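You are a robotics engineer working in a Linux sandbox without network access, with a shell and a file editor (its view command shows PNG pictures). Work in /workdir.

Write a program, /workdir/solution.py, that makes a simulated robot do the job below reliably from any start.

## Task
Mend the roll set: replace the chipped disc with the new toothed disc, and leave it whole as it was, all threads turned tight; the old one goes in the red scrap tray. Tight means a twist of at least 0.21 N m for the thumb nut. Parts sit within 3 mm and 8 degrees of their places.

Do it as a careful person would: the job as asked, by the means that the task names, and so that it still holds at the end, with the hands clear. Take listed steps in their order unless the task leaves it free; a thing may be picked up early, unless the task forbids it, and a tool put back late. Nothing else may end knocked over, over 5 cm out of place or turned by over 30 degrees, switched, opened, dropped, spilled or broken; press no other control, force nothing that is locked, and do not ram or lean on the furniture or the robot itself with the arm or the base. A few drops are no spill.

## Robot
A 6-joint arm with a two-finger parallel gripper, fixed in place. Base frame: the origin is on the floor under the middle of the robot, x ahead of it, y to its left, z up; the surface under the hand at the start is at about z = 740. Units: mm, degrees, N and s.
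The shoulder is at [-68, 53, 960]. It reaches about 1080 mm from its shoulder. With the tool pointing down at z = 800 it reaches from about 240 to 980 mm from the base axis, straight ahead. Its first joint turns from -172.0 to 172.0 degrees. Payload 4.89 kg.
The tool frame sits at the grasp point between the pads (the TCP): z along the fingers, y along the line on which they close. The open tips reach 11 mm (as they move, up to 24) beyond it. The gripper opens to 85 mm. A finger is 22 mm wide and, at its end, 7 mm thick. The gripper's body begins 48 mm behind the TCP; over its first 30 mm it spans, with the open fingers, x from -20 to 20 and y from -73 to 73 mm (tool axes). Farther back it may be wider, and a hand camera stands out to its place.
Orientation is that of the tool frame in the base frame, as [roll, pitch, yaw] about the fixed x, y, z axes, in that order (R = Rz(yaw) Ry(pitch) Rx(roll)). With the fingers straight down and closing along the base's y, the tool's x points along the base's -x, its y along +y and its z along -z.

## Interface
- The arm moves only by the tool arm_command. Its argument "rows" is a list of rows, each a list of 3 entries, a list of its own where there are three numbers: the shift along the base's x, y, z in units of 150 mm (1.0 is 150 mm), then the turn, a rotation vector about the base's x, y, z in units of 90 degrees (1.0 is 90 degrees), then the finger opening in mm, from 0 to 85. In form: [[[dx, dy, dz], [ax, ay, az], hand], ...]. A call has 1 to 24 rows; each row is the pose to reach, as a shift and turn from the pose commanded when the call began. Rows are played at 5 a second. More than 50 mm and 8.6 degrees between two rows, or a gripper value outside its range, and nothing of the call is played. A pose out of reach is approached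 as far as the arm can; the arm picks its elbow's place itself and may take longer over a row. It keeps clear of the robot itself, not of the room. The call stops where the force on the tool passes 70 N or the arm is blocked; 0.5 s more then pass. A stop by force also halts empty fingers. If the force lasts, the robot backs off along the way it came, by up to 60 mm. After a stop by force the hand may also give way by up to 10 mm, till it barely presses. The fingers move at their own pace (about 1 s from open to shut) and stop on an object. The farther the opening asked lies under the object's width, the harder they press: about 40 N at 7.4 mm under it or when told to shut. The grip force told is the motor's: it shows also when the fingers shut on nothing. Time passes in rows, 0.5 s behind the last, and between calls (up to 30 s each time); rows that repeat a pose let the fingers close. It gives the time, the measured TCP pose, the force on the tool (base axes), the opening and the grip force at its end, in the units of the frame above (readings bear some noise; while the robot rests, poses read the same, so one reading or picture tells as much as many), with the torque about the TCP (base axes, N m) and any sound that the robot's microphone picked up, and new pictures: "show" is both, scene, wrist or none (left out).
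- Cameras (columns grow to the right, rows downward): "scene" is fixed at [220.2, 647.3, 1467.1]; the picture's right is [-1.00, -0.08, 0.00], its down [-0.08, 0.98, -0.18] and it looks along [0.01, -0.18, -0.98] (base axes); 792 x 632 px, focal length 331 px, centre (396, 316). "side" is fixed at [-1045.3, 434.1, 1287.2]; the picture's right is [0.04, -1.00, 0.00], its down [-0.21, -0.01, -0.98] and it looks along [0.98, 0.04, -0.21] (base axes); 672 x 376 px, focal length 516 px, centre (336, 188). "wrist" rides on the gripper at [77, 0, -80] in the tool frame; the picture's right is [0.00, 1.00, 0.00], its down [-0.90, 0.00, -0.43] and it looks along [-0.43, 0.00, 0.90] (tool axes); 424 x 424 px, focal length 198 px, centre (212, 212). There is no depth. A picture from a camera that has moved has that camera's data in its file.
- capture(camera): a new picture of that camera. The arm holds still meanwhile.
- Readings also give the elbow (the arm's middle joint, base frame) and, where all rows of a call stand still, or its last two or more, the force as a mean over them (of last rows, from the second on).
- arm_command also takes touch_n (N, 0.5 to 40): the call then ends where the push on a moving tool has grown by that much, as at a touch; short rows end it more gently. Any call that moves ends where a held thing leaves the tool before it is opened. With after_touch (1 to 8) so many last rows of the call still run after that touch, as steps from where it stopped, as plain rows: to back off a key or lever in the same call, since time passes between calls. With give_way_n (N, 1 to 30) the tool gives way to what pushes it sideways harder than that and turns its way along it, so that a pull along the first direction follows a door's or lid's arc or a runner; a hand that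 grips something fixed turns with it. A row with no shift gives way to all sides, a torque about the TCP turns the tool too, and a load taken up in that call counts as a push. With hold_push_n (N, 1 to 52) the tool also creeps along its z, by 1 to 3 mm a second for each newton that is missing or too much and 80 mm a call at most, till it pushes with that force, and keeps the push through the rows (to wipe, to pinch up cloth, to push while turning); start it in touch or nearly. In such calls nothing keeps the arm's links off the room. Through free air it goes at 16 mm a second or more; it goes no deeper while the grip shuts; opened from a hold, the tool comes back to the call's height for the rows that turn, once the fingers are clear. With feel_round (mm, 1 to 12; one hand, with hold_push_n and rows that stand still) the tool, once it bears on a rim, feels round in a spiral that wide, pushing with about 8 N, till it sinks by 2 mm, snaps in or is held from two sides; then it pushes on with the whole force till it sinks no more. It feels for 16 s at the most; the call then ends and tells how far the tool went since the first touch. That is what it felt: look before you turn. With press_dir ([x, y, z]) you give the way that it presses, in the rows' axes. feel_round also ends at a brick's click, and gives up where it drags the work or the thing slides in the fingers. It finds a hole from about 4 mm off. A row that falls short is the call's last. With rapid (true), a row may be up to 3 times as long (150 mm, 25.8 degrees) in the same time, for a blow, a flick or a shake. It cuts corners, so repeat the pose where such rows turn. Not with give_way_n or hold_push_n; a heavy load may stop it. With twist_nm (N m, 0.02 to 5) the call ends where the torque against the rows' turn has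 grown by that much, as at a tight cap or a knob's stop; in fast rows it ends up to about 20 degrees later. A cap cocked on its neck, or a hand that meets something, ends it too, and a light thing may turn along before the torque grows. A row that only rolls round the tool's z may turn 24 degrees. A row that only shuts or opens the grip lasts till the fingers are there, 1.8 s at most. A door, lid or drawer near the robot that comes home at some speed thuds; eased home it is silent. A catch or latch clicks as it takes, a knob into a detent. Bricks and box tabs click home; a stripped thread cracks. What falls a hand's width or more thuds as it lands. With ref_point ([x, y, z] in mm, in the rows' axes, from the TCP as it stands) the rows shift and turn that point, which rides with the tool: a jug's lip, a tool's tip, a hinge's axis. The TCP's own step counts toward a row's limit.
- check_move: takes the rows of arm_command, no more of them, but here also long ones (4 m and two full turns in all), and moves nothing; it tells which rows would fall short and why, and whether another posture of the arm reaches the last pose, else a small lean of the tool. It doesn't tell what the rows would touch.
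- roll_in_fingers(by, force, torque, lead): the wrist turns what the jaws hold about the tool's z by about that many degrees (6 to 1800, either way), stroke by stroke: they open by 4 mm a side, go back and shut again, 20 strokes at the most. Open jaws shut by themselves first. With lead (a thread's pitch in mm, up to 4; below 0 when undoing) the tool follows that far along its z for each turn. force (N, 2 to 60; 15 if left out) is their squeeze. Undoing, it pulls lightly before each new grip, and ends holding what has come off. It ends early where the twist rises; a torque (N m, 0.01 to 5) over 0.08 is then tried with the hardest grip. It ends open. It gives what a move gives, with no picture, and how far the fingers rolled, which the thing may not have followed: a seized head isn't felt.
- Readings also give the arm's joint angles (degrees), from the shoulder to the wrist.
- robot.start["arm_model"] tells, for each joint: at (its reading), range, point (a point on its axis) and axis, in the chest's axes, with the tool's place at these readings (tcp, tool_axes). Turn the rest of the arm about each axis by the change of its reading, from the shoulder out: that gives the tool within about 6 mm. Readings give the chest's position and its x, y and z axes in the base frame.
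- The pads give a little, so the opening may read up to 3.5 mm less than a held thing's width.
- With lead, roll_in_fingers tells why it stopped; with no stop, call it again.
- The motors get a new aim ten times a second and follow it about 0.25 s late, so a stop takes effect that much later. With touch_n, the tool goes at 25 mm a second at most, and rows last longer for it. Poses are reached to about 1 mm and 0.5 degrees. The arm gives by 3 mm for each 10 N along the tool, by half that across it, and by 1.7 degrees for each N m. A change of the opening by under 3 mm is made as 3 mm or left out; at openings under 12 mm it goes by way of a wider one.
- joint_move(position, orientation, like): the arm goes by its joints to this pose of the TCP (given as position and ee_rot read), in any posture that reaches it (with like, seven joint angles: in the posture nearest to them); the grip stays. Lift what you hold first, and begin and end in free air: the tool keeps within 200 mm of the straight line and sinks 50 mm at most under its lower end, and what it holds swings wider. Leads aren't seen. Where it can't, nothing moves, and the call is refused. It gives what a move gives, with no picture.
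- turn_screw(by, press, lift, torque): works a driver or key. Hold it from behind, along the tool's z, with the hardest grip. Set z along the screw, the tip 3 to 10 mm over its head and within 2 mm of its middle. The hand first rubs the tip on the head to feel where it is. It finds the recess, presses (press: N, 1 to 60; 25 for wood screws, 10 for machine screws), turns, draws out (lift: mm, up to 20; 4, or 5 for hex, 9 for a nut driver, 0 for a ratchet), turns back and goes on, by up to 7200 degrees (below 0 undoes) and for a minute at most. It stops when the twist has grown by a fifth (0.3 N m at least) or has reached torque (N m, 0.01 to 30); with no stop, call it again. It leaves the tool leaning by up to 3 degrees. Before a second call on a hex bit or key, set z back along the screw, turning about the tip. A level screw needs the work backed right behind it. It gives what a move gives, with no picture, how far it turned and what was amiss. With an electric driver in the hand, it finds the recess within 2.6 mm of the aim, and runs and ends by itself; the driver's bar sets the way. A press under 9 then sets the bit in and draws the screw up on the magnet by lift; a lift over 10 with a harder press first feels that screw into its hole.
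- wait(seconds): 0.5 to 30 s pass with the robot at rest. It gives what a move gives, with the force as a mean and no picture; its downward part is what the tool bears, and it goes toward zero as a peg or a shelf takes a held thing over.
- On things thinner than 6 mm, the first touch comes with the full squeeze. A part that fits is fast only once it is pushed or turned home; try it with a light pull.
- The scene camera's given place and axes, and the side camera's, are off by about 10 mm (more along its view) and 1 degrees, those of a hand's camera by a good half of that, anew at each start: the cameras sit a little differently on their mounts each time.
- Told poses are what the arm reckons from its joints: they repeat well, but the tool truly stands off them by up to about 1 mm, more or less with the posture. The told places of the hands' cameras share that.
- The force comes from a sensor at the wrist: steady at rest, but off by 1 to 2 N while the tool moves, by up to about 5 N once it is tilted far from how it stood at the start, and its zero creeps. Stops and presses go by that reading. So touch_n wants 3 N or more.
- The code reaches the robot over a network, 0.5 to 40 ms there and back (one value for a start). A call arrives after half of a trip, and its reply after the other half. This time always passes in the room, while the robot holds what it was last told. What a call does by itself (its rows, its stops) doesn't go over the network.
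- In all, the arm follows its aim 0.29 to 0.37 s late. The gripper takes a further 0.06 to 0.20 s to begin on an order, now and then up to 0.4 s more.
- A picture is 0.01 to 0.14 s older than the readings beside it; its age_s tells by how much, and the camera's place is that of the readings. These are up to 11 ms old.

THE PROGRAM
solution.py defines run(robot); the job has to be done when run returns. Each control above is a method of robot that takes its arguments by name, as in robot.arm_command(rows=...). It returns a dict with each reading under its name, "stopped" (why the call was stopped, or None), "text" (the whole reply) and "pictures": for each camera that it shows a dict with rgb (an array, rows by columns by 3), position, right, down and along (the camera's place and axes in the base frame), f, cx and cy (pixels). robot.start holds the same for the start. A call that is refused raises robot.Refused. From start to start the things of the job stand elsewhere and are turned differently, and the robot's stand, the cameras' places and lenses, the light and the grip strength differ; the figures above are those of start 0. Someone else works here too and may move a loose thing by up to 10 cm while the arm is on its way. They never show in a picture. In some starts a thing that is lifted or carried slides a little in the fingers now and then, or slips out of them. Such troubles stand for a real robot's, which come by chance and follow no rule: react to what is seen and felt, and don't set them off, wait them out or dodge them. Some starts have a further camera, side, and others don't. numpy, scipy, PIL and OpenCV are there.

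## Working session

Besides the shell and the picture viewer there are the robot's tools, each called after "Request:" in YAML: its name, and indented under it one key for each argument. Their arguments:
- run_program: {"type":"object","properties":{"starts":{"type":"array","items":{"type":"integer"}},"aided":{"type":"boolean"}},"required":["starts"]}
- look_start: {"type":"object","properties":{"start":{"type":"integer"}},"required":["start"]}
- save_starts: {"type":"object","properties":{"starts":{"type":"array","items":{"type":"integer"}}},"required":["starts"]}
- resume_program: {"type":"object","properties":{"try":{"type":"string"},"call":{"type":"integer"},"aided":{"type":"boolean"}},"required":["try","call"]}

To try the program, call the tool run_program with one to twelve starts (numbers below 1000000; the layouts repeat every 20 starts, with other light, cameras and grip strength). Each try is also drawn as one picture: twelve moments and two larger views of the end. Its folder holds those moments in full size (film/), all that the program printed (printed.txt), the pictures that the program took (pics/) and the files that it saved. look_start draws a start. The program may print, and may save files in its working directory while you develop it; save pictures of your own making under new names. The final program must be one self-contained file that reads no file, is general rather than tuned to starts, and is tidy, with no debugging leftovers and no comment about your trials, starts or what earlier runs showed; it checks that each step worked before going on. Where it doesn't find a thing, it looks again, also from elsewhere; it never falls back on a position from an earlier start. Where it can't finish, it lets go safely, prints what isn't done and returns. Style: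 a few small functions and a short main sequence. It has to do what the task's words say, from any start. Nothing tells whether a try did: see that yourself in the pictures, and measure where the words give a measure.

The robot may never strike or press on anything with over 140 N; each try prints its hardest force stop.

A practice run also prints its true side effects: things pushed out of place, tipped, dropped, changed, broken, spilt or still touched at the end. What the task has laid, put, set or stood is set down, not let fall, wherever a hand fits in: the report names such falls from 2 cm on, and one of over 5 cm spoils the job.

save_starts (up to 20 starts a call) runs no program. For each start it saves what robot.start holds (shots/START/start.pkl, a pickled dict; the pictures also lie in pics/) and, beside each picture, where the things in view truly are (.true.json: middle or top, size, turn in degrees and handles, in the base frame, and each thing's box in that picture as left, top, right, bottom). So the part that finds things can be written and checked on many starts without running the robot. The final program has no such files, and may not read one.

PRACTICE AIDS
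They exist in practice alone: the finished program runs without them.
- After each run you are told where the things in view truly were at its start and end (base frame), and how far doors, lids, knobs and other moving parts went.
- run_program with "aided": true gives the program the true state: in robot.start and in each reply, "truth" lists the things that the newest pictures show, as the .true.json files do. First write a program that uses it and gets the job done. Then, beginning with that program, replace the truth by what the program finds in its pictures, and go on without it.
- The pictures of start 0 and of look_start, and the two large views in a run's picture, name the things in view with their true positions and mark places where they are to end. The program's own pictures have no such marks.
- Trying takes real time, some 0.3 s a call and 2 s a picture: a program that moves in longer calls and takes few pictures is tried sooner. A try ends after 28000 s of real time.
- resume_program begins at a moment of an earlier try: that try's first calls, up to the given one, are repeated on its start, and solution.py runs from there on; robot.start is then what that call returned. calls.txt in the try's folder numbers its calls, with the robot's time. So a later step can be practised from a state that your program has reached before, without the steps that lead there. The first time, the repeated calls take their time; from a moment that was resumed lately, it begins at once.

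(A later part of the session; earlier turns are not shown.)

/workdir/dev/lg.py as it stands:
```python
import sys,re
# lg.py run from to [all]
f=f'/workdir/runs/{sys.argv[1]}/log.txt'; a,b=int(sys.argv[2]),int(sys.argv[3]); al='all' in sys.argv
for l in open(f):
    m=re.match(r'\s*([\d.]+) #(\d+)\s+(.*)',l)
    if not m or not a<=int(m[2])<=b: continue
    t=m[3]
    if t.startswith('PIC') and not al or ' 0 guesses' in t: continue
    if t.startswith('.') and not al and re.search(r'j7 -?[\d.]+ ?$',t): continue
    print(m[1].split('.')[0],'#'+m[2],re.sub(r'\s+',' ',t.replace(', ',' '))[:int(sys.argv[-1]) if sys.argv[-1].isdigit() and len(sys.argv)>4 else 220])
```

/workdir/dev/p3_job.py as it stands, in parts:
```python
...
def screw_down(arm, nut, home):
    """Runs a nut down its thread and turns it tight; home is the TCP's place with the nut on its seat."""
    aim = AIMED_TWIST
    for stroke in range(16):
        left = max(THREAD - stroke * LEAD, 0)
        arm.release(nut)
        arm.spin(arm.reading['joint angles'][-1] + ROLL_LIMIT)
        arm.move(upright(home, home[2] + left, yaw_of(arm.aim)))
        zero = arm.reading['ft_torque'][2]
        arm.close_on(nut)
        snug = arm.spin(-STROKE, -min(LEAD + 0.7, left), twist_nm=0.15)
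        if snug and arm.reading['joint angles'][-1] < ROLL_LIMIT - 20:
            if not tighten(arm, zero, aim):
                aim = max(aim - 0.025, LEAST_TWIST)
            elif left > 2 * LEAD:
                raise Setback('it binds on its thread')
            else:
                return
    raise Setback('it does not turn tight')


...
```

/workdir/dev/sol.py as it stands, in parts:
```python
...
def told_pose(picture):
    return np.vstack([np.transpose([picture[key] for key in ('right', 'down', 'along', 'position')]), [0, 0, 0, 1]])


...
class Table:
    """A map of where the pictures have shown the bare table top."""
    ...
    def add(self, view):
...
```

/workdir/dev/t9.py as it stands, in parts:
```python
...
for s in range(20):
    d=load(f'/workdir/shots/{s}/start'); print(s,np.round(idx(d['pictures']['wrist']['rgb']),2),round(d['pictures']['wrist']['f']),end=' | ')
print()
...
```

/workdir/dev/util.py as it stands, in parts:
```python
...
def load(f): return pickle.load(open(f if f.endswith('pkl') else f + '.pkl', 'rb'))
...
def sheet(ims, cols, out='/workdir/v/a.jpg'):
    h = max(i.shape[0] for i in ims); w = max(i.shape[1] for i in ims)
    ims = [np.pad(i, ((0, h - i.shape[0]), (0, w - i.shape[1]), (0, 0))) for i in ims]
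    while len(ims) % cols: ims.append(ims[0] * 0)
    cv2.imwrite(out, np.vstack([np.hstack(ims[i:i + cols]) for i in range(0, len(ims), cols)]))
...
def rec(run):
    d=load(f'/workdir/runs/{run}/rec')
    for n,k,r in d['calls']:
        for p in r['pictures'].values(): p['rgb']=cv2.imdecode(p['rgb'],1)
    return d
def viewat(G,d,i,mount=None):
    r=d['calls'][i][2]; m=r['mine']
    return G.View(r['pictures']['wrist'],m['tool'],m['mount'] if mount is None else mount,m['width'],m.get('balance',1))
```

Request:
run_program:
  starts: [6,22,24,25,28,31,32,35,38,40]
  aided: true

```text
start 6: the program ran to its end; ended at 518 s after 74 calls; force stops 0; side effects: none; picture: runs/018_start6/film.png
truly, at the start (base frame, mm): roll frame middle [384.0, 387.0, 792.0], turned -25.0 degrees; drive gear middle [366.0, 395.0, 761.0], turned -25.0 degrees; drive gear middle [402.0, 378.0, 761.0], turned -15.0 degrees; toothed disc middle [366.0, 395.0, 771.0], turned -25.0 degrees; spacing collar middle [366.0, 395.0, 781.0], turned -25.0 degrees; toothed disc middle [275.0, 656.0, 745.0], turned 87.0 degrees; toothed disc middle [366.0, 395.0, 791.0], turned -25.0 degrees; bearing plate middle [384.0, 387.0, 810.0], turned -25.0 degrees; hand crank middle [354.0, 370.0, 842.0], turned -25.0 degrees; thumb nut middle [315.0, 419.0, 814.0], turned -25.0 degrees; thumb nut middle [453.0, 355.0, 814.0], turned -25.0 degrees; chipped disc middle [402.0, 378.0, 781.0], turned -15.0 degrees; red scrap tray top [728.0, 518.0, 744.0], turned -48.0 degrees
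truly, at the end (base frame, mm): roll frame middle [384.0, 387.0, 792.0], turned -25.0 degrees; drive gear middle [366.0, 395.0, 761.0], turned -25.0 degrees; drive gear middle [402.0, 378.0, 761.0], turned -15.0 degrees; toothed disc middle [366.0, 395.0, 771.0], turned -25.0 degrees; spacing collar middle [366.0, 395.0, 781.0], turned -25.0 degrees; toothed disc middle [275.0, 656.0, 745.0], turned 87.0 degrees; toothed disc middle [366.0, 395.0, 791.0], turned -25.0 degrees; bearing plate middle [384.0, 387.0, 810.0], turned -25.0 degrees; hand crank middle [354.0, 370.0, 842.0], turned -25.0 degrees; thumb nut middle [315.0, 419.0, 814.0], turned -25.0 degrees; thumb nut middle [453.0, 355.0, 814.0], turned -25.0 degrees; chipped disc middle [402.0, 378.0, 781.0], turned -15.0 degrees; red scrap tray top [728.0, 518.0, 744.0], turned -48.0 degrees; leaflet middle [537.0, 769.0, 873.0], turned -43.0 degrees
the roll frame is not seen from close by; looking again
the roll frame is not seen from close by; looking again
the roll frame is not seen from close by; looking again
Stopped: the things on the table could not be measured. Not done: park the hand crank, park the left thumb nut, park the right thumb nut, park the bearing plate, park the upper disc, park the spacing collar, scrap the chipped disc, install the new disc, install the spacing collar, install the upper disc, install the bearing plate, install the right thumb nut, install the left thumb nut, install the hand crank
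end t 517.8 cpu 416

start 22: the program ran to its end; ended at 75 s after 24 calls; force stops 0; side effects: none; picture: runs/018_start22/film.png
truly, at the start (base frame, mm): roll frame middle [357.0, 520.0, 792.0], turned 14.0 degrees; drive gear middle [338.0, 516.0, 761.0], turned 14.0 degrees; drive gear middle [377.0, 525.0, 761.0], turned 24.0 degrees; toothed disc middle [338.0, 516.0, 771.0], turned 14.0 degrees; spacing collar middle [377.0, 525.0, 771.0], turned 24.0 degrees; spacing collar middle [338.0, 516.0, 781.0], turned 14.0 degrees; toothed disc middle [322.0, 716.0, 745.0], turned 43.0 degrees; toothed disc middle [338.0, 516.0, 791.0], turned 14.0 degrees; spacing collar middle [377.0, 525.0, 791.0], turned 24.0 degrees; bearing plate middle [357.0, 520.0, 810.0], turned 14.0 degrees; hand crank middle [344.0, 489.0, 842.0], turned 14.0 degrees; thumb nut middle [284.0, 502.0, 814.0], turned 14.0 degrees; thumb nut middle [431.0, 538.0, 814.0], turned 14.0 degrees; chipped disc middle [377.0, 525.0, 781.0], turned 24.0 degrees; red scrap tray top [617.0, 263.0, 744.0], turned -10.0 degrees
truly, at the end (base frame, mm): roll frame middle [357.0, 520.0, 792.0], turned 14.0 degrees; drive gear middle [338.0, 516.0, 761.0], turned 14.0 degrees; drive gear middle [377.0, 525.0, 761.0], turned 24.0 degrees; toothed disc middle [338.0, 516.0, 771.0], turned 14.0 degrees; spacing collar middle [377.0, 525.0, 771.0], turned 24.0 degrees; spacing collar middle [338.0, 516.0, 781.0], turned 14.0 degrees; toothed disc middle [322.0, 716.0, 745.0], turned 43.0 degrees; toothed disc middle [338.0, 516.0, 791.0], turned 14.0 degrees; spacing collar middle [377.0, 525.0, 791.0], turned 24.0 degrees; bearing plate middle [357.0, 520.0, 810.0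], turned 14.0 degrees; hand crank middle [344.0, 489.0, 842.0], turned 14.0 degrees; thumb nut middle [284.0, 502.0, 814.0], turned 14.0 degrees; thumb nut middle [431.0, 538.0, 814.0], turned 14.0 degrees; chipped disc middle [377.0, 525.0, 781.0], turned 24.0 degrees; red scrap tray top [617.0, 263.0, 744.0], turned -10.0 degrees
Stopped: the scrap tray is nowhere to be seen. Not done: park the hand crank, park the left thumb nut, park the right thumb nut, park the bearing plate, park the upper disc, park the spacing collar, scrap the chipped disc, install the new disc, install the spacing collar, install the upper disc, install the bearing plate, install the right thumb nut, install the left thumb nut, install the hand crank
end t 75.5 cpu 49

start 24: the program ran to its end; ended at 790 s after 427 calls; force stops 0; side effects: none; picture: runs/018_start24/film.png
truly, at the start (base frame, mm): roll frame middle [502.0, 648.0, 792.0], turned -42.0 degrees; drive gear middle [487.0, 661.0, 761.0], turned -42.0 degrees; drive gear middle [517.0, 635.0, 761.0], turned -32.0 degrees; toothed disc middle [487.0, 661.0, 771.0], turned -42.0 degrees; spacing collar middle [487.0, 661.0, 781.0], turned -42.0 degrees; toothed disc middle [354.0, 563.0, 745.0], turned 69.0 degrees; toothed disc middle [487.0, 661.0, 791.0], turned -42.0 degrees; bearing plate middle [502.0, 648.0, 810.0], turned -42.0 degrees; hand crank middle [469.0, 641.0, 842.0], turned -42.0 degrees; thumb nut middle [445.0, 699.0, 814.0], turned -42.0 degrees; thumb nut middle [559.0, 598.0, 814.0], turned -42.0 degrees; chipped disc middle [517.0, 635.0, 781.0], turned -32.0 degrees; red scrap tray top [597.0, 454.0, 744.0], turned -40.0 degrees
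truly, at the end (base frame, mm): roll frame middle [502.0, 648.0, 792.0], turned -42.0 degrees; drive gear middle [487.0, 661.0, 761.0], turned -42.0 degrees; drive gear middle [517.0, 635.0, 761.0], turned -32.0 degrees; toothed disc middle [487.0, 661.0, 771.0], turned -42.0 degrees; spacing collar middle [487.0, 661.0, 781.0], turned -42.0 degrees; toothed disc middle [517.0, 635.0, 781.0], turned 148.0 degrees; toothed disc middle [487.0, 662.0, 791.0], turned -42.0 degrees; bearing plate middle [502.0, 648.0, 810.0], turned -42.0 degrees; hand crank middle [469.0, 641.0, 842.0], turned -42.0 degrees; thumb nut middle [445.0, 699.0, 814.0], turned -43.0 degrees; thumb nut middle [558.0, 598.0, 814.0], turned -46.0 degrees; chipped disc middle [598.0, 453.0, 749.0], turned -144.0 degrees; red scrap tray top [597.0, 454.0, 744.0], turned -40.0 degrees; leaflet middle [694.0, 848.0, 873.0], turned -41.0 degrees; scrap tray middle [597.0, 454.0, 752.0], turned -40.0 degrees
end t 789.8 cpu 73

start 25: the program ran to its end; ended at 760 s after 449 calls; force stops 0; side effects: none; picture: runs/018_start25/film.png
truly, at the start (base frame, mm): roll frame middle [427.0, 606.0, 792.0], turned -77.0 degrees; drive gear middle [423.0, 626.0, 761.0], turned -77.0 degrees; drive gear middle [432.0, 587.0, 761.0], turned -67.0 degrees; toothed disc middle [423.0, 626.0, 771.0], turned -77.0 degrees; toothed disc middle [239.0, 585.0, 745.0], turned 96.0 degrees; toothed disc middle [423.0, 626.0, 791.0], turned -77.0 degrees; bearing plate middle [427.0, 606.0, 810.0], turned -77.0 degrees; hand crank middle [396.0, 619.0, 842.0], turned -77.0 degrees; thumb nut middle [410.0, 680.0, 814.0], turned -77.0 degrees; thumb nut middle [445.0, 532.0, 814.0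], turned -77.0 degrees; chipped disc middle [432.0, 587.0, 781.0], turned -67.0 degrees; red scrap tray top [605.0, 473.0, 744.0], turned -36.0 degrees
truly, at the end (base frame, mm): roll frame middle [427.0, 606.0, 792.0], turned -77.0 degrees; drive gear middle [423.0, 625.0, 761.0], turned -77.0 degrees; drive gear middle [432.0, 586.0, 761.0], turned -67.0 degrees; toothed disc middle [423.0, 625.0, 771.0], turned -77.0 degrees; toothed disc middle [432.0, 587.0, 781.0], turned 113.0 degrees; toothed disc middle [423.0, 625.0, 791.0], turned -77.0 degrees; bearing plate middle [428.0, 606.0, 810.0], turned -77.0 degrees; hand crank middle [396.0, 619.0, 842.0], turned -77.0 degrees; thumb nut middle [410.0, 680.0, 814.0], turned -134.0 degrees; thumb nut middle [445.0, 532.0, 814.0], turned -135.0 degrees; chipped disc middle [608.0, 472.0, 749.0], turned -139.0 degrees; red scrap tray top [606.0, 473.0, 744.0], turned -36.0 degrees; leaflet middle [593.0, 761.0, 873.0], turned -47.0 degrees; scrap tray middle [606.0, 473.0, 752.0], turned -36.0 degrees
hand crank: it has slid in the fingers; trying again
end t 760.4 cpu 65

start 28: the program ran to its end; ended at 292 s after 135 calls; force stops 0; side effects: none; picture: runs/018_start28/film.png
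truly, at the start (base frame, mm): roll frame middle [560.0, 532.0, 792.0], turned -89.0 degrees; drive gear middle [560.0, 552.0, 761.0], turned -89.0 degrees; drive gear middle [561.0, 512.0, 761.0], turned -79.0 degrees; toothed disc middle [560.0, 552.0, 771.0], turned -89.0 degrees; toothed disc middle [377.0, 629.0, 745.0], turned -90.0 degrees; toothed disc middle [560.0, 552.0, 791.0], turned -89.0 degrees; bearing plate middle [560.0, 532.0, 810.0], turned -89.0 degrees; hand crank middle [532.0, 551.0, 842.0], turned -89.0 degrees; thumb nut middle [558.0, 608.0, 814.0], turned -89.0 degrees; thumb nut middle [562.0, 456.0, 814.0], turned -89.0 degrees; chipped disc middle [561.0, 512.0, 781.0], turned -79.0 degrees; red scrap tray top [716.0, 390.0, 744.0], turned -25.0 degrees
truly, at the end (base frame, mm): roll frame middle [560.0, 532.0, 792.0], turned -89.0 degrees; drive gear middle [560.0, 552.0, 761.0], turned -89.0 degrees; drive gear middle [561.0, 512.0, 761.0], turned -79.0 degrees; toothed disc middle [560.0, 552.0, 771.0], turned -89.0 degrees; toothed disc middle [377.0, 629.0, 745.0], turned -90.0 degrees; toothed disc middle [560.0, 552.0, 791.0], turned -89.0 degrees; bearing plate middle [560.0, 532.0, 810.0], turned -89.0 degrees; hand crank middle [415.0, 511.0, 751.0], turned 177.0 degrees; thumb nut middle [558.0, 608.0, 814.0], turned -89.0 degrees; thumb nut middle [562.0, 456.0, 814.0], turned -89.0 degrees; chipped disc middle [561.0, 512.0, 781.0], turned -79.0 degrees; red scrap tray top [716.0, 390.0, 744.0], turned -25.0 degrees; leaflet middle [619.0, 810.0, 873.0], turned -43.0 degrees; scrap tray middle [716.0, 390.0, 752.0], turned -25.0 degrees
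hand crank: it slipped from the fingers; trying again
hand crank: the fingers did not close on it; trying again
hand crank: it is no longer where it was; trying again
hand crank: it is no longer where it was; trying again
hand crank: the hand crank is not seen from close by; trying again
hand crank: it is no longer where it was; trying again
hand crank: it is no longer where it was; trying again
hand crank: it is no longer where it was; trying again
Stopped: the hand crank could not be moved. Not done: park the hand crank, park the left thumb nut, park the right thumb nut, park the bearing plate, park the upper disc, park the spacing collar, scrap the chipped disc, install the new disc, install the spacing collar, install the upper disc, install the bearing plate, install the right thumb nut, install the left thumb nut, install the hand crank
end t 291.7 cpu 94

start 31: the program ran to its end; ended at 252 s after 34 calls; force stops 0; side effects: none; picture: runs/018_start31/film.png
truly, at the start (base frame, mm): roll frame middle [598.0, 460.0, 792.0], turned -57.0 degrees; drive gear middle [588.0, 477.0, 761.0], turned -57.0 degrees; drive gear middle [609.0, 443.0, 761.0], turned -47.0 degrees; toothed disc middle [588.0, 477.0, 771.0], turned -57.0 degrees; toothed disc middle [372.0, 414.0, 745.0], turned -104.0 degrees; toothed disc middle [588.0, 477.0, 791.0], turned -57.0 degrees; bearing plate middle [598.0, 460.0, 810.0], turned -57.0 degrees; hand crank middle [565.0, 462.0, 842.0], turned -57.0 degrees; thumb nut middle [557.0, 524.0, 814.0], turned -57.0 degrees; thumb nut middle [640.0, 396.0, 814.0], turned -57.0 degrees; chipped disc middle [609.0, 443.0, 781.0], turned -47.0 degrees; red scrap tray top [871.0, 374.0, 744.0], turned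 -24.0 degrees
truly, at the end (base frame, mm): roll frame middle [598.0, 460.0, 792.0], turned -57.0 degrees; drive gear middle [588.0, 477.0, 761.0], turned -57.0 degrees; drive gear middle [609.0, 443.0, 761.0], turned -47.0 degrees; toothed disc middle [588.0, 477.0, 771.0], turned -57.0 degrees; toothed disc middle [372.0, 414.0, 745.0], turned -104.0 degrees; toothed disc middle [588.0, 477.0, 791.0], turned -57.0 degrees; bearing plate middle [598.0, 460.0, 810.0], turned -57.0 degrees; hand crank middle [565.0, 462.0, 842.0], turned -57.0 degrees; thumb nut middle [557.0, 524.0, 814.0], turned -57.0 degrees; thumb nut middle [640.0, 396.0, 814.0], turned -57.0 degrees; chipped disc middle [609.0, 443.0, 781.0], turned -47.0 degrees; red scrap tray top [871.0, 374.0, 744.0], turned -24.0 degrees
Stopped: the roll frame is nowhere to be seen. Not done: park the hand crank, park the left thumb nut, park the right thumb nut, park the bearing plate, park the upper disc, park the spacing collar, scrap the chipped disc, install the new disc, install the spacing collar, install the upper disc, install the bearing plate, install the right thumb nut, install the left thumb nut, install the hand crank
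end t 252.3 cpu 290

start 32: the program ran to its end; ended at 733 s after 427 calls; force stops 0; side effects: none; picture: runs/018_start32/film.png
truly, at the start (base frame, mm): roll frame middle [425.0, 535.0, 792.0], turned -35.0 degrees; drive gear middle [409.0, 547.0, 761.0], turned -35.0 degrees; drive gear middle [442.0, 524.0, 761.0], turned -25.0 degrees; toothed disc middle [409.0, 547.0, 771.0], turned -35.0 degrees; toothed disc middle [309.0, 727.0, 745.0], turned -69.0 degrees; toothed disc middle [409.0, 547.0, 791.0], turned -35.0 degrees; bearing plate middle [425.0, 535.0, 810.0], turned -35.0 degrees; hand crank middle [393.0, 524.0, 842.0], turned -35.0 degrees; thumb nut middle [363.0, 579.0, 814.0], turned -35.0 degrees; thumb nut middle [488.0, 492.0, 814.0], turned -35.0 degrees; chipped disc middle [442.0, 524.0, 781.0], turned -25.0 degrees; red scrap tray top [648.0, 396.0, 744.0], turned -57.0 degrees; scrap tray middle [648.0, 396.0, 752.0], turned -57.0 degrees; leaflet middle [614.0, 776.0, 873.0], turned -32.0 degrees
truly, at the end (base frame, mm): roll frame middle [425.0, 535.0, 792.0], turned -35.0 degrees; drive gear middle [409.0, 546.0, 761.0], turned -35.0 degrees; drive gear middle [442.0, 524.0, 761.0], turned -25.0 degrees; toothed disc middle [409.0, 546.0, 771.0], turned -35.0 degrees; toothed disc middle [441.0, 524.0, 781.0], turned 35.0 degrees; toothed disc middle [408.0, 547.0, 791.0], turned -35.0 degrees; bearing plate middle [425.0, 535.0, 810.0], turned -35.0 degrees; hand crank middle [393.0, 524.0, 842.0], turned -35.0 degrees; thumb nut middle [363.0, 578.0, 814.0], turned -40.0 degrees; thumb nut middle [487.0, 492.0, 814.0], turned -100.0 degrees; chipped disc middle [648.0, 395.0, 749.0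], turned -146.0 degrees; red scrap tray top [648.0, 396.0, 744.0], turned -57.0 degrees; leaflet middle [614.0, 776.0, 873.0], turned -32.0 degrees; scrap tray middle [648.0, 396.0, 752.0], turned -57.0 degrees
hand crank: it is no longer where it was; trying again
end t 733.5 cpu 60

start 35: the program ran to its end; ended at 785 s after 438 calls; force stops 0; side effects: none; picture: runs/018_start35/film.png
truly, at the start (base frame, mm): roll frame middle [448.0, 651.0, 792.0], turned -63.0 degrees; drive gear middle [439.0, 669.0, 761.0], turned -63.0 degrees; drive gear middle [457.0, 633.0, 761.0], turned -53.0 degrees; toothed disc middle [439.0, 669.0, 771.0], turned -63.0 degrees; spacing collar middle [457.0, 633.0, 771.0], turned -53.0 degrees; spacing collar middle [439.0, 669.0, 781.0], turned -63.0 degrees; toothed disc middle [259.0, 801.0, 745.0], turned 178.0 degrees; toothed disc middle [439.0, 669.0, 791.0], turned -63.0 degrees; spacing collar middle [457.0, 633.0, 791.0], turned -53.0 degrees; bearing plate middle [448.0, 651.0, 810.0], turned -63.0 degrees; hand crank middle [414.0, 656.0, 842.0], turned -63.0 degrees; thumb nut middle [413.0, 719.0, 814.0], turned -63.0 degrees; thumb nut middle [482.0, 583.0, 814.0], turned -63.0 degrees; chipped disc middle [457.0, 633.0, 781.0], turned -53.0 degrees; red scrap tray top [559.0, 350.0, 744.0], turned -82.0 degrees; scrap tray middle [559.0, 350.0, 752.0], turned -82.0 degrees
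truly, at the end (base frame, mm): roll frame middle [447.0, 651.0, 792.0], turned -63.0 degrees; drive gear middle [439.0, 669.0, 761.0], turned -63.0 degrees; drive gear middle [456.0, 633.0, 761.0], turned -53.0 degrees; toothed disc middle [439.0, 669.0, 771.0], turned -63.0 degrees; spacing collar middle [456.0, 633.0, 771.0], turned -53.0 degrees; spacing collar middle [439.0, 669.0, 781.0], turned -63.0 degrees; toothed disc middle [456.0, 633.0, 781.0], turned -113.0 degrees; toothed disc middle [438.0, 669.0, 791.0], turned -63.0 degrees; spacing collar middle [456.0, 633.0, 791.0], turned 67.0 degrees; bearing plate middle [447.0, 651.0, 810.0], turned -63.0 degrees; hand crank middle [414.0, 656.0, 842.0], turned -63.0 degrees; thumb nut middle [413.0, 719.0, 814.0], turned -72.0 degrees; thumb nut middle [482.0, 583.0, 814.0], turned -107.0 degrees; chipped disc middle [561.0, 351.0, 749.0], turned -145.0 degrees; leaflet middle [609.0, 775.0, 873.0], turned -42.0 degrees; scrap tray middle [559.0, 350.0, 752.0], turned -82.0 degrees
spacing collar: the fingers did not close on it; trying again
end t 784.8 cpu 67

start 38: the program ran to its end; ended at 863 s after 482 calls; force stops 0; side effects: none; picture: runs/018_start38/film.png
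truly, at the start (base frame, mm): roll frame middle [580.0, 448.0, 792.0], turned -5.0 degrees; drive gear middle [560.0, 450.0, 761.0], turned -5.0 degrees; drive gear middle [600.0, 446.0, 761.0], turned 5.0 degrees; toothed disc middle [560.0, 450.0, 771.0], turned -5.0 degrees; toothed disc middle [480.0, 598.0, 745.0], turned -113.0 degrees; toothed disc middle [560.0, 450.0, 791.0], turned -5.0 degrees; bearing plate middle [580.0, 448.0, 810.0], turned -5.0 degrees; hand crank middle [558.0, 422.0, 842.0], turned -5.0 degrees; thumb nut middle [505.0, 455.0, 814.0], turned -5.0 degrees; thumb nut middle [656.0, 441.0, 814.0], turned -5.0 degrees; chipped disc middle [600.0, 446.0, 781.0], turned 5.0 degrees; red scrap tray top [727.0, 295.0, 744.0], turned -27.0 degrees
truly, at the end (base frame, mm): roll frame middle [580.0, 448.0, 792.0], turned -5.0 degrees; drive gear middle [560.0, 450.0, 761.0], turned -5.0 degrees; toothed disc middle [560.0, 450.0, 771.0], turned -5.0 degrees; toothed disc middle [600.0, 446.0, 781.0], turned 65.0 degrees; toothed disc middle [560.0, 450.0, 791.0], turned -5.0 degrees; bearing plate middle [580.0, 448.0, 810.0], turned -5.0 degrees; hand crank middle [558.0, 422.0, 842.0], turned -5.0 degrees; thumb nut middle [504.0, 455.0, 814.0], turned 52.0 degrees; thumb nut middle [656.0, 441.0, 814.0], turned 79.0 degrees; chipped disc middle [727.0, 295.0, 749.0], turned -157.0 degrees; red scrap tray top [727.0, 295.0, 744.0], turned -27.0 degrees; leaflet middle [704.0, 666.0, 873.0], turned -42.0 degrees; scrap tray middle [727.0, 295.0, 752.0], turned -27.0 degrees
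spacing collar: it slipped from the fingers; trying again
chipped disc: it slipped from the fingers; trying again
chipped disc: it slipped from the fingers; trying again
end t 862.9 cpu 64

start 40: the program ran to its end; ended at 792 s after 468 calls; force stops 0; side effects: none; picture: runs/018_start40/film.png
truly, at the start (base frame, mm): roll frame middle [584.0, 381.0, 792.0], turned -14.0 degrees; toothed disc middle [565.0, 386.0, 771.0], turned -14.0 degrees; toothed disc middle [649.0, 651.0, 745.0], turned -56.0 degrees; bearing plate middle [584.0, 381.0, 810.0], turned -14.0 degrees; hand crank middle [558.0, 360.0, 842.0], turned -14.0 degrees; thumb nut middle [511.0, 400.0, 814.0], turned -14.0 degrees; thumb nut middle [658.0, 362.0, 814.0], turned -14.0 degrees; chipped disc middle [604.0, 376.0, 781.0], turned -4.0 degrees; red scrap tray top [802.0, 464.0, 744.0], turned -19.0 degrees
truly, at the end (base frame, mm): roll frame middle [584.0, 381.0, 792.0], turned -15.0 degrees; toothed disc middle [603.0, 376.0, 781.0], turned 115.0 degrees; bearing plate middle [584.0, 382.0, 810.0], turned -15.0 degrees; hand crank middle [558.0, 360.0, 842.0], turned -15.0 degrees; thumb nut middle [511.0, 400.0, 814.0], turned -9.0 degrees; thumb nut middle [658.0, 362.0, 814.0], turned 40.0 degrees; chipped disc middle [804.0, 464.0, 749.0], turned -148.0 degrees; red scrap tray top [802.0, 464.0, 744.0], turned -19.0 degrees; scrap tray middle [802.0, 464.0, 752.0], turned -19.0 degrees
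hand crank: it is no longer where it was; trying again
hand crank: it slipped from the fingers; trying again
end t 791.7 cpu 49
```

```bash
cd /workdir/dev; python3 slips.py 018; for s in 6 22 31; do echo == $s; python3 lg.py 018_start$s 0 14 150 | head -24; done
```

```text
start28 28 hand crank dt 3.5 from [560. 552. 878.] at [508. 523. 885.] goal [-180. -102.  -93.] step 7.0 w 17.7 land ([414.0, 509.0, 751.0], 90)
start38 162 spacing collar dt 9.3 from [400. 370. 801.] at [400. 370. 782.] goal [  0.   0. -20.] step 0.0 w 18.4 land ([400.0, 369.0, 745.0], 0)
start38 190 chipped disc dt 1.8 from [600. 446. 799.] at [600. 446. 825.] goal [ 0.  0. 51.] step 4.0 w 38.0 land ([600.0, 446.0, 781.0], 0)
start38 201 chipped disc dt 1.6 from [600. 446. 799.] at [600. 446. 819.] goal [ 0.  0. 51.] step 4.0 w 38.0 land ([600.0, 446.0, 781.0], 0)
start40 432 hand crank dt 3.2 from [349. 371. 785.] at [444. 377. 880.] goal [216.  17. 115.] step 0.0 w 17.1 land ([388.0, 349.0, 760.0], 0)
== 6
0 #0 > survey
3 #3 = sightings roll frame 6 guesses last moved [-2.96 1.66 -2.45 0. 0. 2.06] q 0.13
3 #3 > search roll frame
27 #5 = sightings roll frame 6 guesses last moved [ 0.55 -16.18 15.79 0. 0. -0.65] q 0.23
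51 #7 = sightings roll frame 6 guesses 0.37 [422.91 803.48 742. 136.32]
78 #9 = sightings roll frame 1 guesses 0.28 [419.83 801.3 718.93 136.94]
78 #9 = sightings roll frame 3 guesses 0.33 [454.46 769.82 717.84 -47.21] 0.27 [394.84 842.61 717.08 128.48]
95 #12 = sightings roll frame 1 guesses last moved [ 0.27 -4.99 -3.12 0. 0. 1.68] q 0.21
95 #12 = sightings roll frame 3 guesses 0.30 [435.13 791.7 730.5 136.81]
== 22
0 #0 > survey
3 #3 = sightings roll frame 3 guesses 0.67 [360.5 521.89 730.38 13.22]
21 #5 = sightings roll frame 1 guesses 0.62 [359.97 522.52 731.65 13.22]
25 #7 = sightings roll frame 1 guesses 0.62 [359.88 521.94 731.15 13.21]
29 #9 = sightings roll frame 1 guesses 0.64 [359.52 522.88 731.18 13.2 ]
35 #11 = sightings roll frame 1 guesses 0.66 [355.31 521.86 731.18 13.24]
44 #14 = sightings roll frame 1 guesses 0.41 [360.34 519.1 725.48 13.32]
44 #14 = sightings roll frame 1 guesses 0.67 [360.7 517.54 731.62 13.32]
44 #14 = calibrate mount [ 2.55 3.91 -8.53 0.56 0.05 -0.4 ] frame [357.78 519.56 740. 0. 0. 13.63] best 0.66
44 #14 = sightings scrap tray 6 guesses last moved [0.64 1.77 0. 0. 0. 0.01] q 0.14
44 #14 > search scrap tray
== 31
0 #0 > survey
23 #14 = sightings roll frame 3 guesses last moved [ 3.57 21.28 -20.53 0. 0. -0.41] q 0.22
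23 #14 = sightings roll frame 6 guesses last moved [-3.73 0.14 -1.93 0. 0. 0.91] q 0.07
23 #14 = sightings roll frame 6 guesses last moved [-2.76 -3.85 -2.04 0. 0. -0.04] q 0.12
23 #14 = sightings roll frame 5 guesses last moved [-2.19 0.91 0.9 0. 0. -0.68] q 0.13
23 #14 = sightings roll frame 6 guesses last moved [ 15.92 4.43 -33.17 0. 0. -0.24] q 0.22
23 #14 = sightings roll frame 6 guesses last moved [ 7.49 -6.61 -14.46 0. 0. 0.77] q 0.09
23 #14 > search roll frame
```

```bash
cd /workdir/dev; python3 - <<'E'
from util import *
import sol as G
ims=[]
for s in (6,22,31):
    d=rec(f'018_start{s}'); T=G.Table()
    idx=[i for i,c in enumerate(d['calls']) if c[0]=='capture'][:3]
    for i in idx:
        v=viewat(G,d,i); T.add(v); ims.append(v.rgb[:,:,::-1].clip(0,255).astype('u1'))
    m=(T.bare*120+(T.depth>0)*100).astype('u1')[200:500,230:520][::-1]
    ims.append(cv2.resize(cv2.cvtColor(m,cv2.COLOR_GRAY2BGR),(424,424))); print(s,T.tint,v.rgb.mean((0,1)),d['calls'][idx[0]][2]['mine']['balance'])
sheet(ims,4)
E
```

```text
6 (0.08633613586425781+0.13223600387573242j) [112.97904  112.301796 110.15021 ] [0.86458333 0.98809524 1.20289855]
22 (0.16688060760498047+0.20126676559448242j) [105.94525   92.767876  81.35168 ] [0.92380952 1.01041667 1.07777778]
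31 (-0.020915508270263672+0.11281657218933105j) [128.29376 110.81873 100.52373] [0.93377483 0.99295775 1.08461538]
```

View /workdir/v/a.jpg

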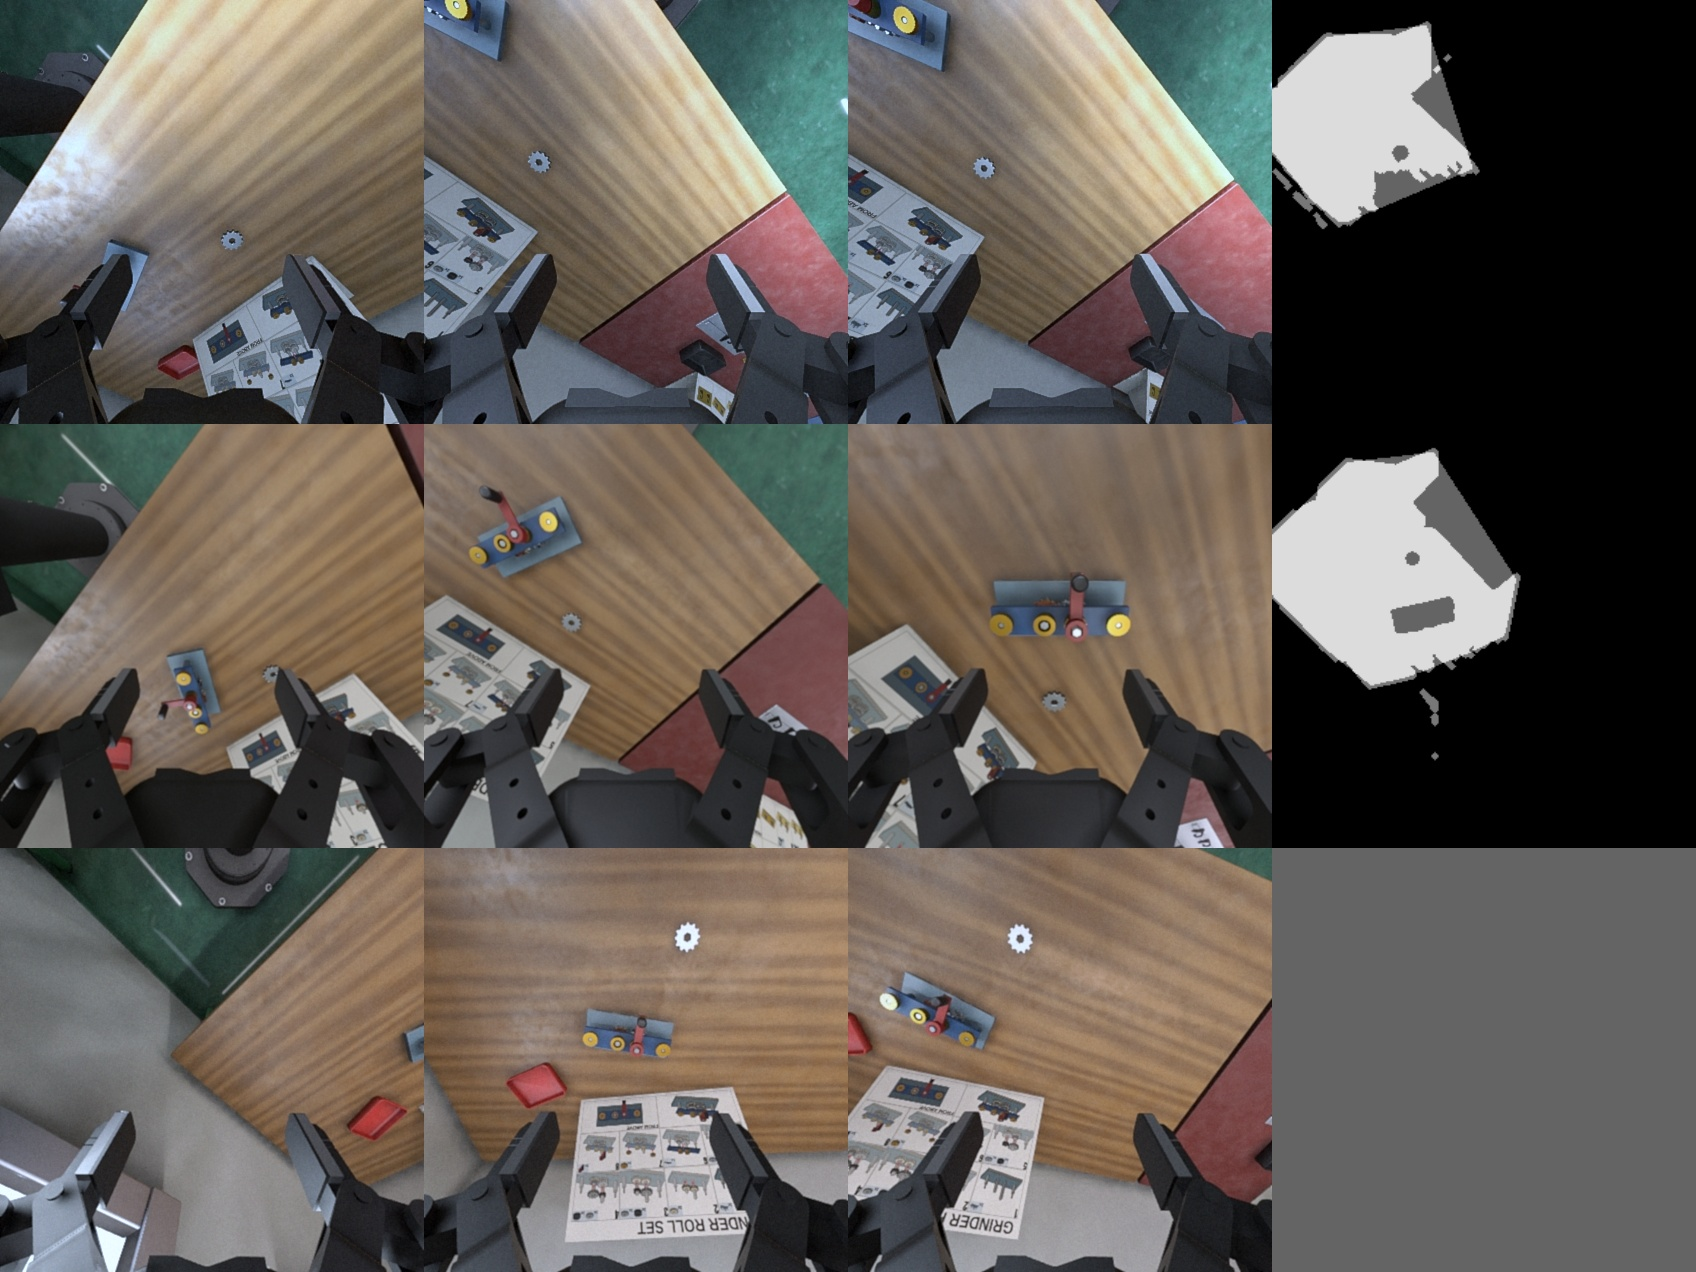

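```bash
cd /workdir/dev; ls ../shots | sort -n | tr '\n' ' '; python3 - <<'E'
from util import *
import glob
ims=[];ims2=[]
for s in range(20,40):
    try: d=load(f'/workdir/shots/{s}/start')
    except Exception as e: continue
    p=d['pictures']['scene']; im=p['rgb'][:,:,::-1]; k=300/im.shape[1]; im=cv2.resize(im,None,fx=k,fy=k,interpolation=cv2.INTER_AREA)[:240]
    cv2.putText(im,str(s),(3,15),0,.5,(0,255,255),1); ims.append(im)
    print(s,np.round(d['position']),np.round(d['ee_rot']),np.round(p['position']),np.round(p['along'],1),p['rgb'].shape[:2],round(p['f']))
if ims: sheet(ims,5)
E
```

```text
0 1 2 3 4 5 6 7 8 9 10 11 12 13 14 15 16 17 18 19 
```

View /workdir/v/a.jpg

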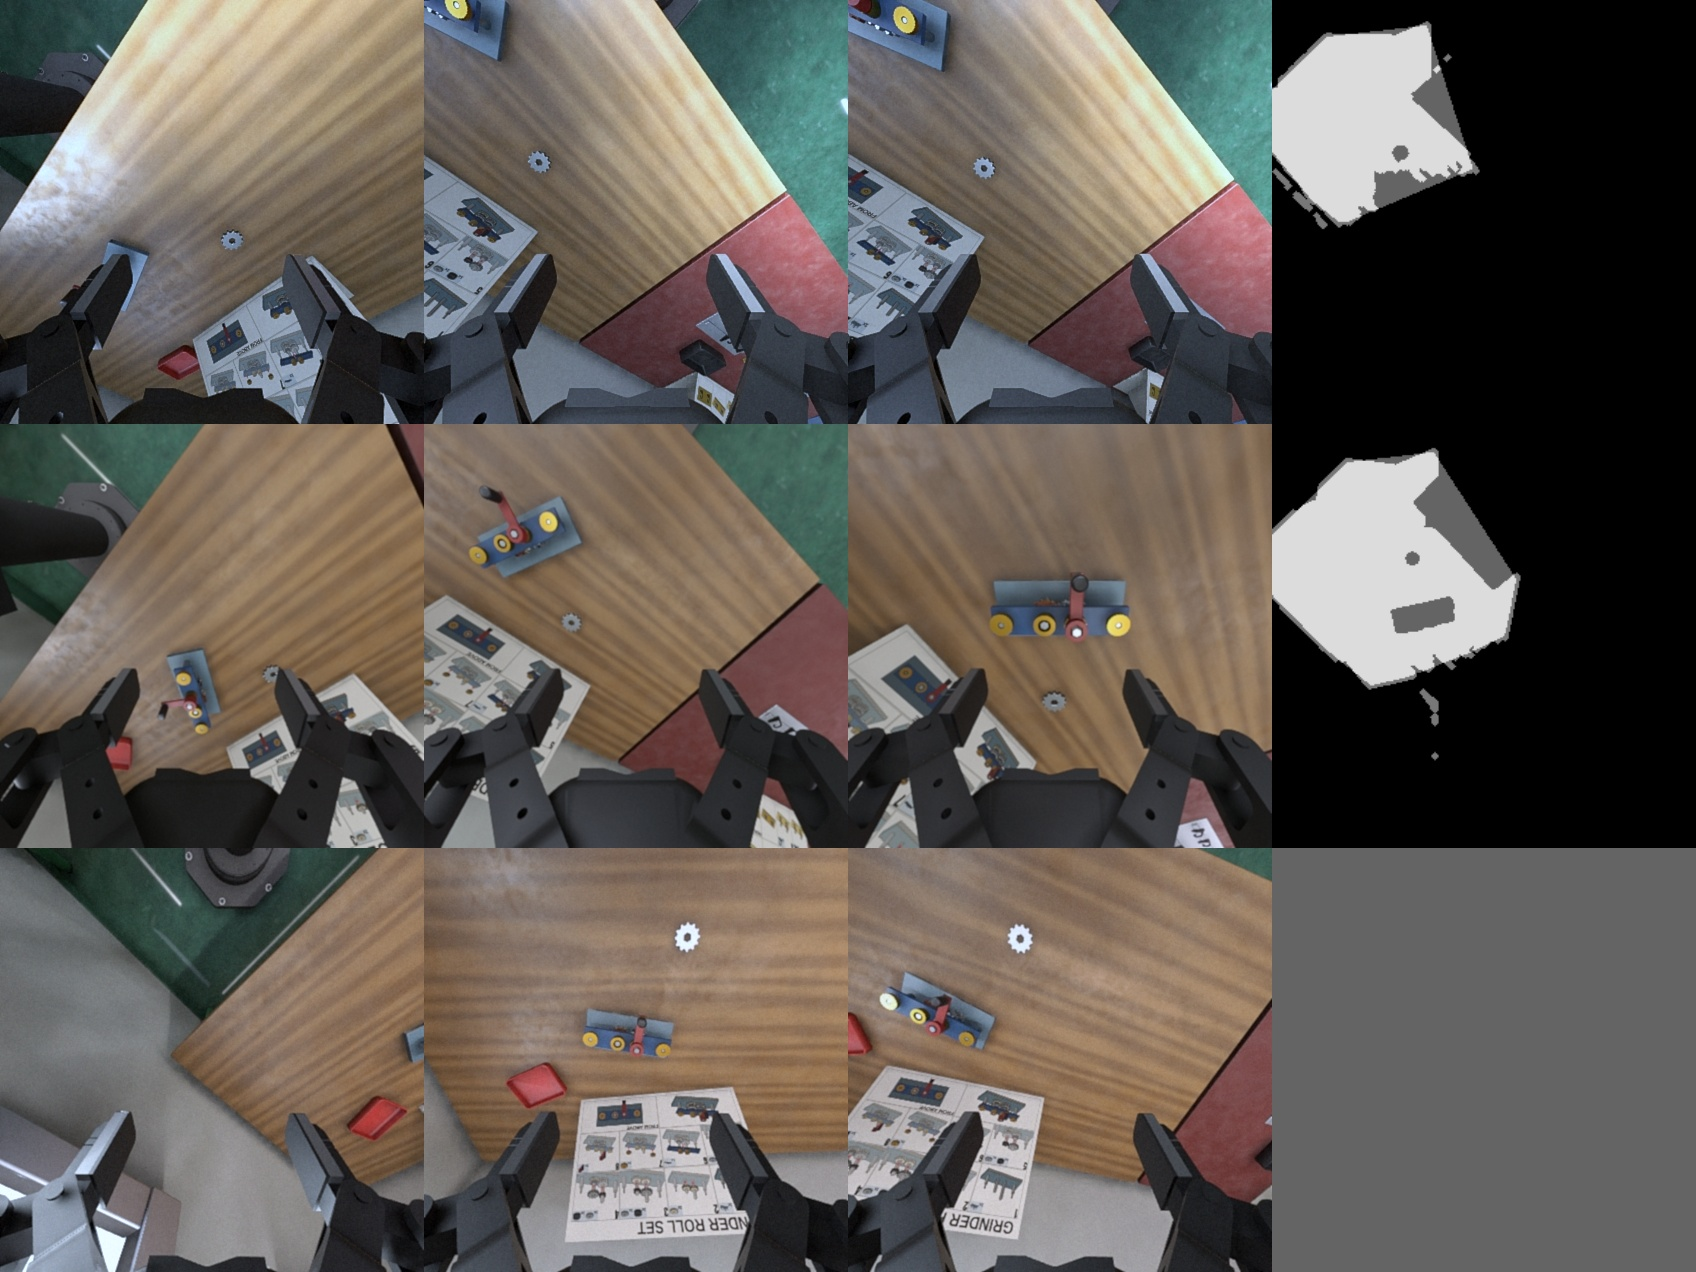

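```bash
cd /workdir/dev; python3 - <<'E'
from util import *
ims=[]
for s in range(20):
    d=load(f'/workdir/shots/{s}/start')
    p=d['pictures']['scene']; im=p['rgb'][:,:,::-1]; k=min(280/im.shape[1],200/im.shape[0]); im=cv2.resize(im,None,fx=k,fy=k,interpolation=cv2.INTER_AREA)
    cv2.putText(im,str(s),(3,15),0,.5,(0,255,255),1); ims.append(im)
    print(s,np.round(d['position']),np.round(d['ee_rot'][2]),'j1',d['joint angles'][0],np.round(p['position']),np.round(p['along'],1),round(p['f']))
sheet(ims,5,'/workdir/v/b.jpg')
E
```

```text
0 [ 129.  516. 1023.] -180.0 j1 67.5 [ 220.  647. 1467.] [ 0.  -0.2 -1. ] 331
1 [ 511.  254. 1126.] -180.0 j1 14.3 [ 405.  497. 1468.] [ 0.3 -0.2 -0.9] 323
2 [ 209.  535. 1054.] 180.0 j1 60.5 [ 225.  650. 1468.] [ 0.3 -0.  -0.9] 328
3 [ 522.  204. 1117.] 180.0 j1 8.5 [ 226.  494. 1469.] [ 0.4 -0.4 -0.8] 344
4 [ 593.  109. 1039.] 180.0 j1 -2.8 [ 399.  496. 1468.] [-0.1 -0.3 -1. ] 273
5 [  99.  431. 1031.] -180.0 j1 66.8 [ 395.  647. 1468.] [-0.3 -0.2 -0.9] 342
6 [ 108.  607. 1040.] 180.0 j1 72.8 [ 399.  505. 1468.] [-0.1  0.3 -0.9] 279
7 [ 263.  419. 1025.] -180.0 j1 47.4 [ 398.  499. 1307.] [-0.1 -0.1 -1. ] 307
8 [ 528.   92. 1102.] 180.0 j1 -5.2 [ 405.  641. 1311.] [ 0.3 -0.6 -0.7] 265
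9 [ 504.  282. 1117.] -180.0 j1 17.6 [ 227.  498. 1469.] [ 0.4 -0.2 -0.9] 384
10 [ 432.  387. 1087.] -180.0 j1 31.7 [  53. -488. 1313.] [ 0.2  0.8 -0.6] 368
11 [ 616.  132. 1078.] 180.0 j1 -0.2 [  57. -638. 1476.] [ 0.4  0.8 -0.4] 322
12 [  17.  622. 1033.] 180.0 j1 81.6 [ 397.  502. 1468.] [-0.2  0.2 -1. ] 270
13 [ 340.  422. 1088.] -180.0 j1 41.1 [  58. -489. 1315.] [ 0.5  0.7 -0.5] 359
14 [ 549.  111. 1099.] -180.0 j1 -2.7 [ 226.  496. 1469.] [ 0.4 -0.3 -0.9] 265
15 [ 312.  438. 1019.] -180.0 j1 44.8 [ 404.  653. 1468.] [ 0.3  0.2 -0.9] 265
16 [ 517. -128. 1053.] 180.0 j1 -32.1 [  61.  493. 1315.] [ 0.7 -0.5 -0.5] 336
17 [ 549.  112. 1035.] -180.0 j1 -2.6 [ 225.  644. 1469.] [ 0.3 -0.4 -0.9] 310
18 [ 555.  194. 1070.] 180.0 j1 6.8 [ 408.  644. 1311.] [ 0.5 -0.4 -0.7] 318
19 [ 425.  294. 1127.] 180.0 j1 22.3 [ 397.  496. 1468.] [-0.2 -0.3 -0.9] 349
```

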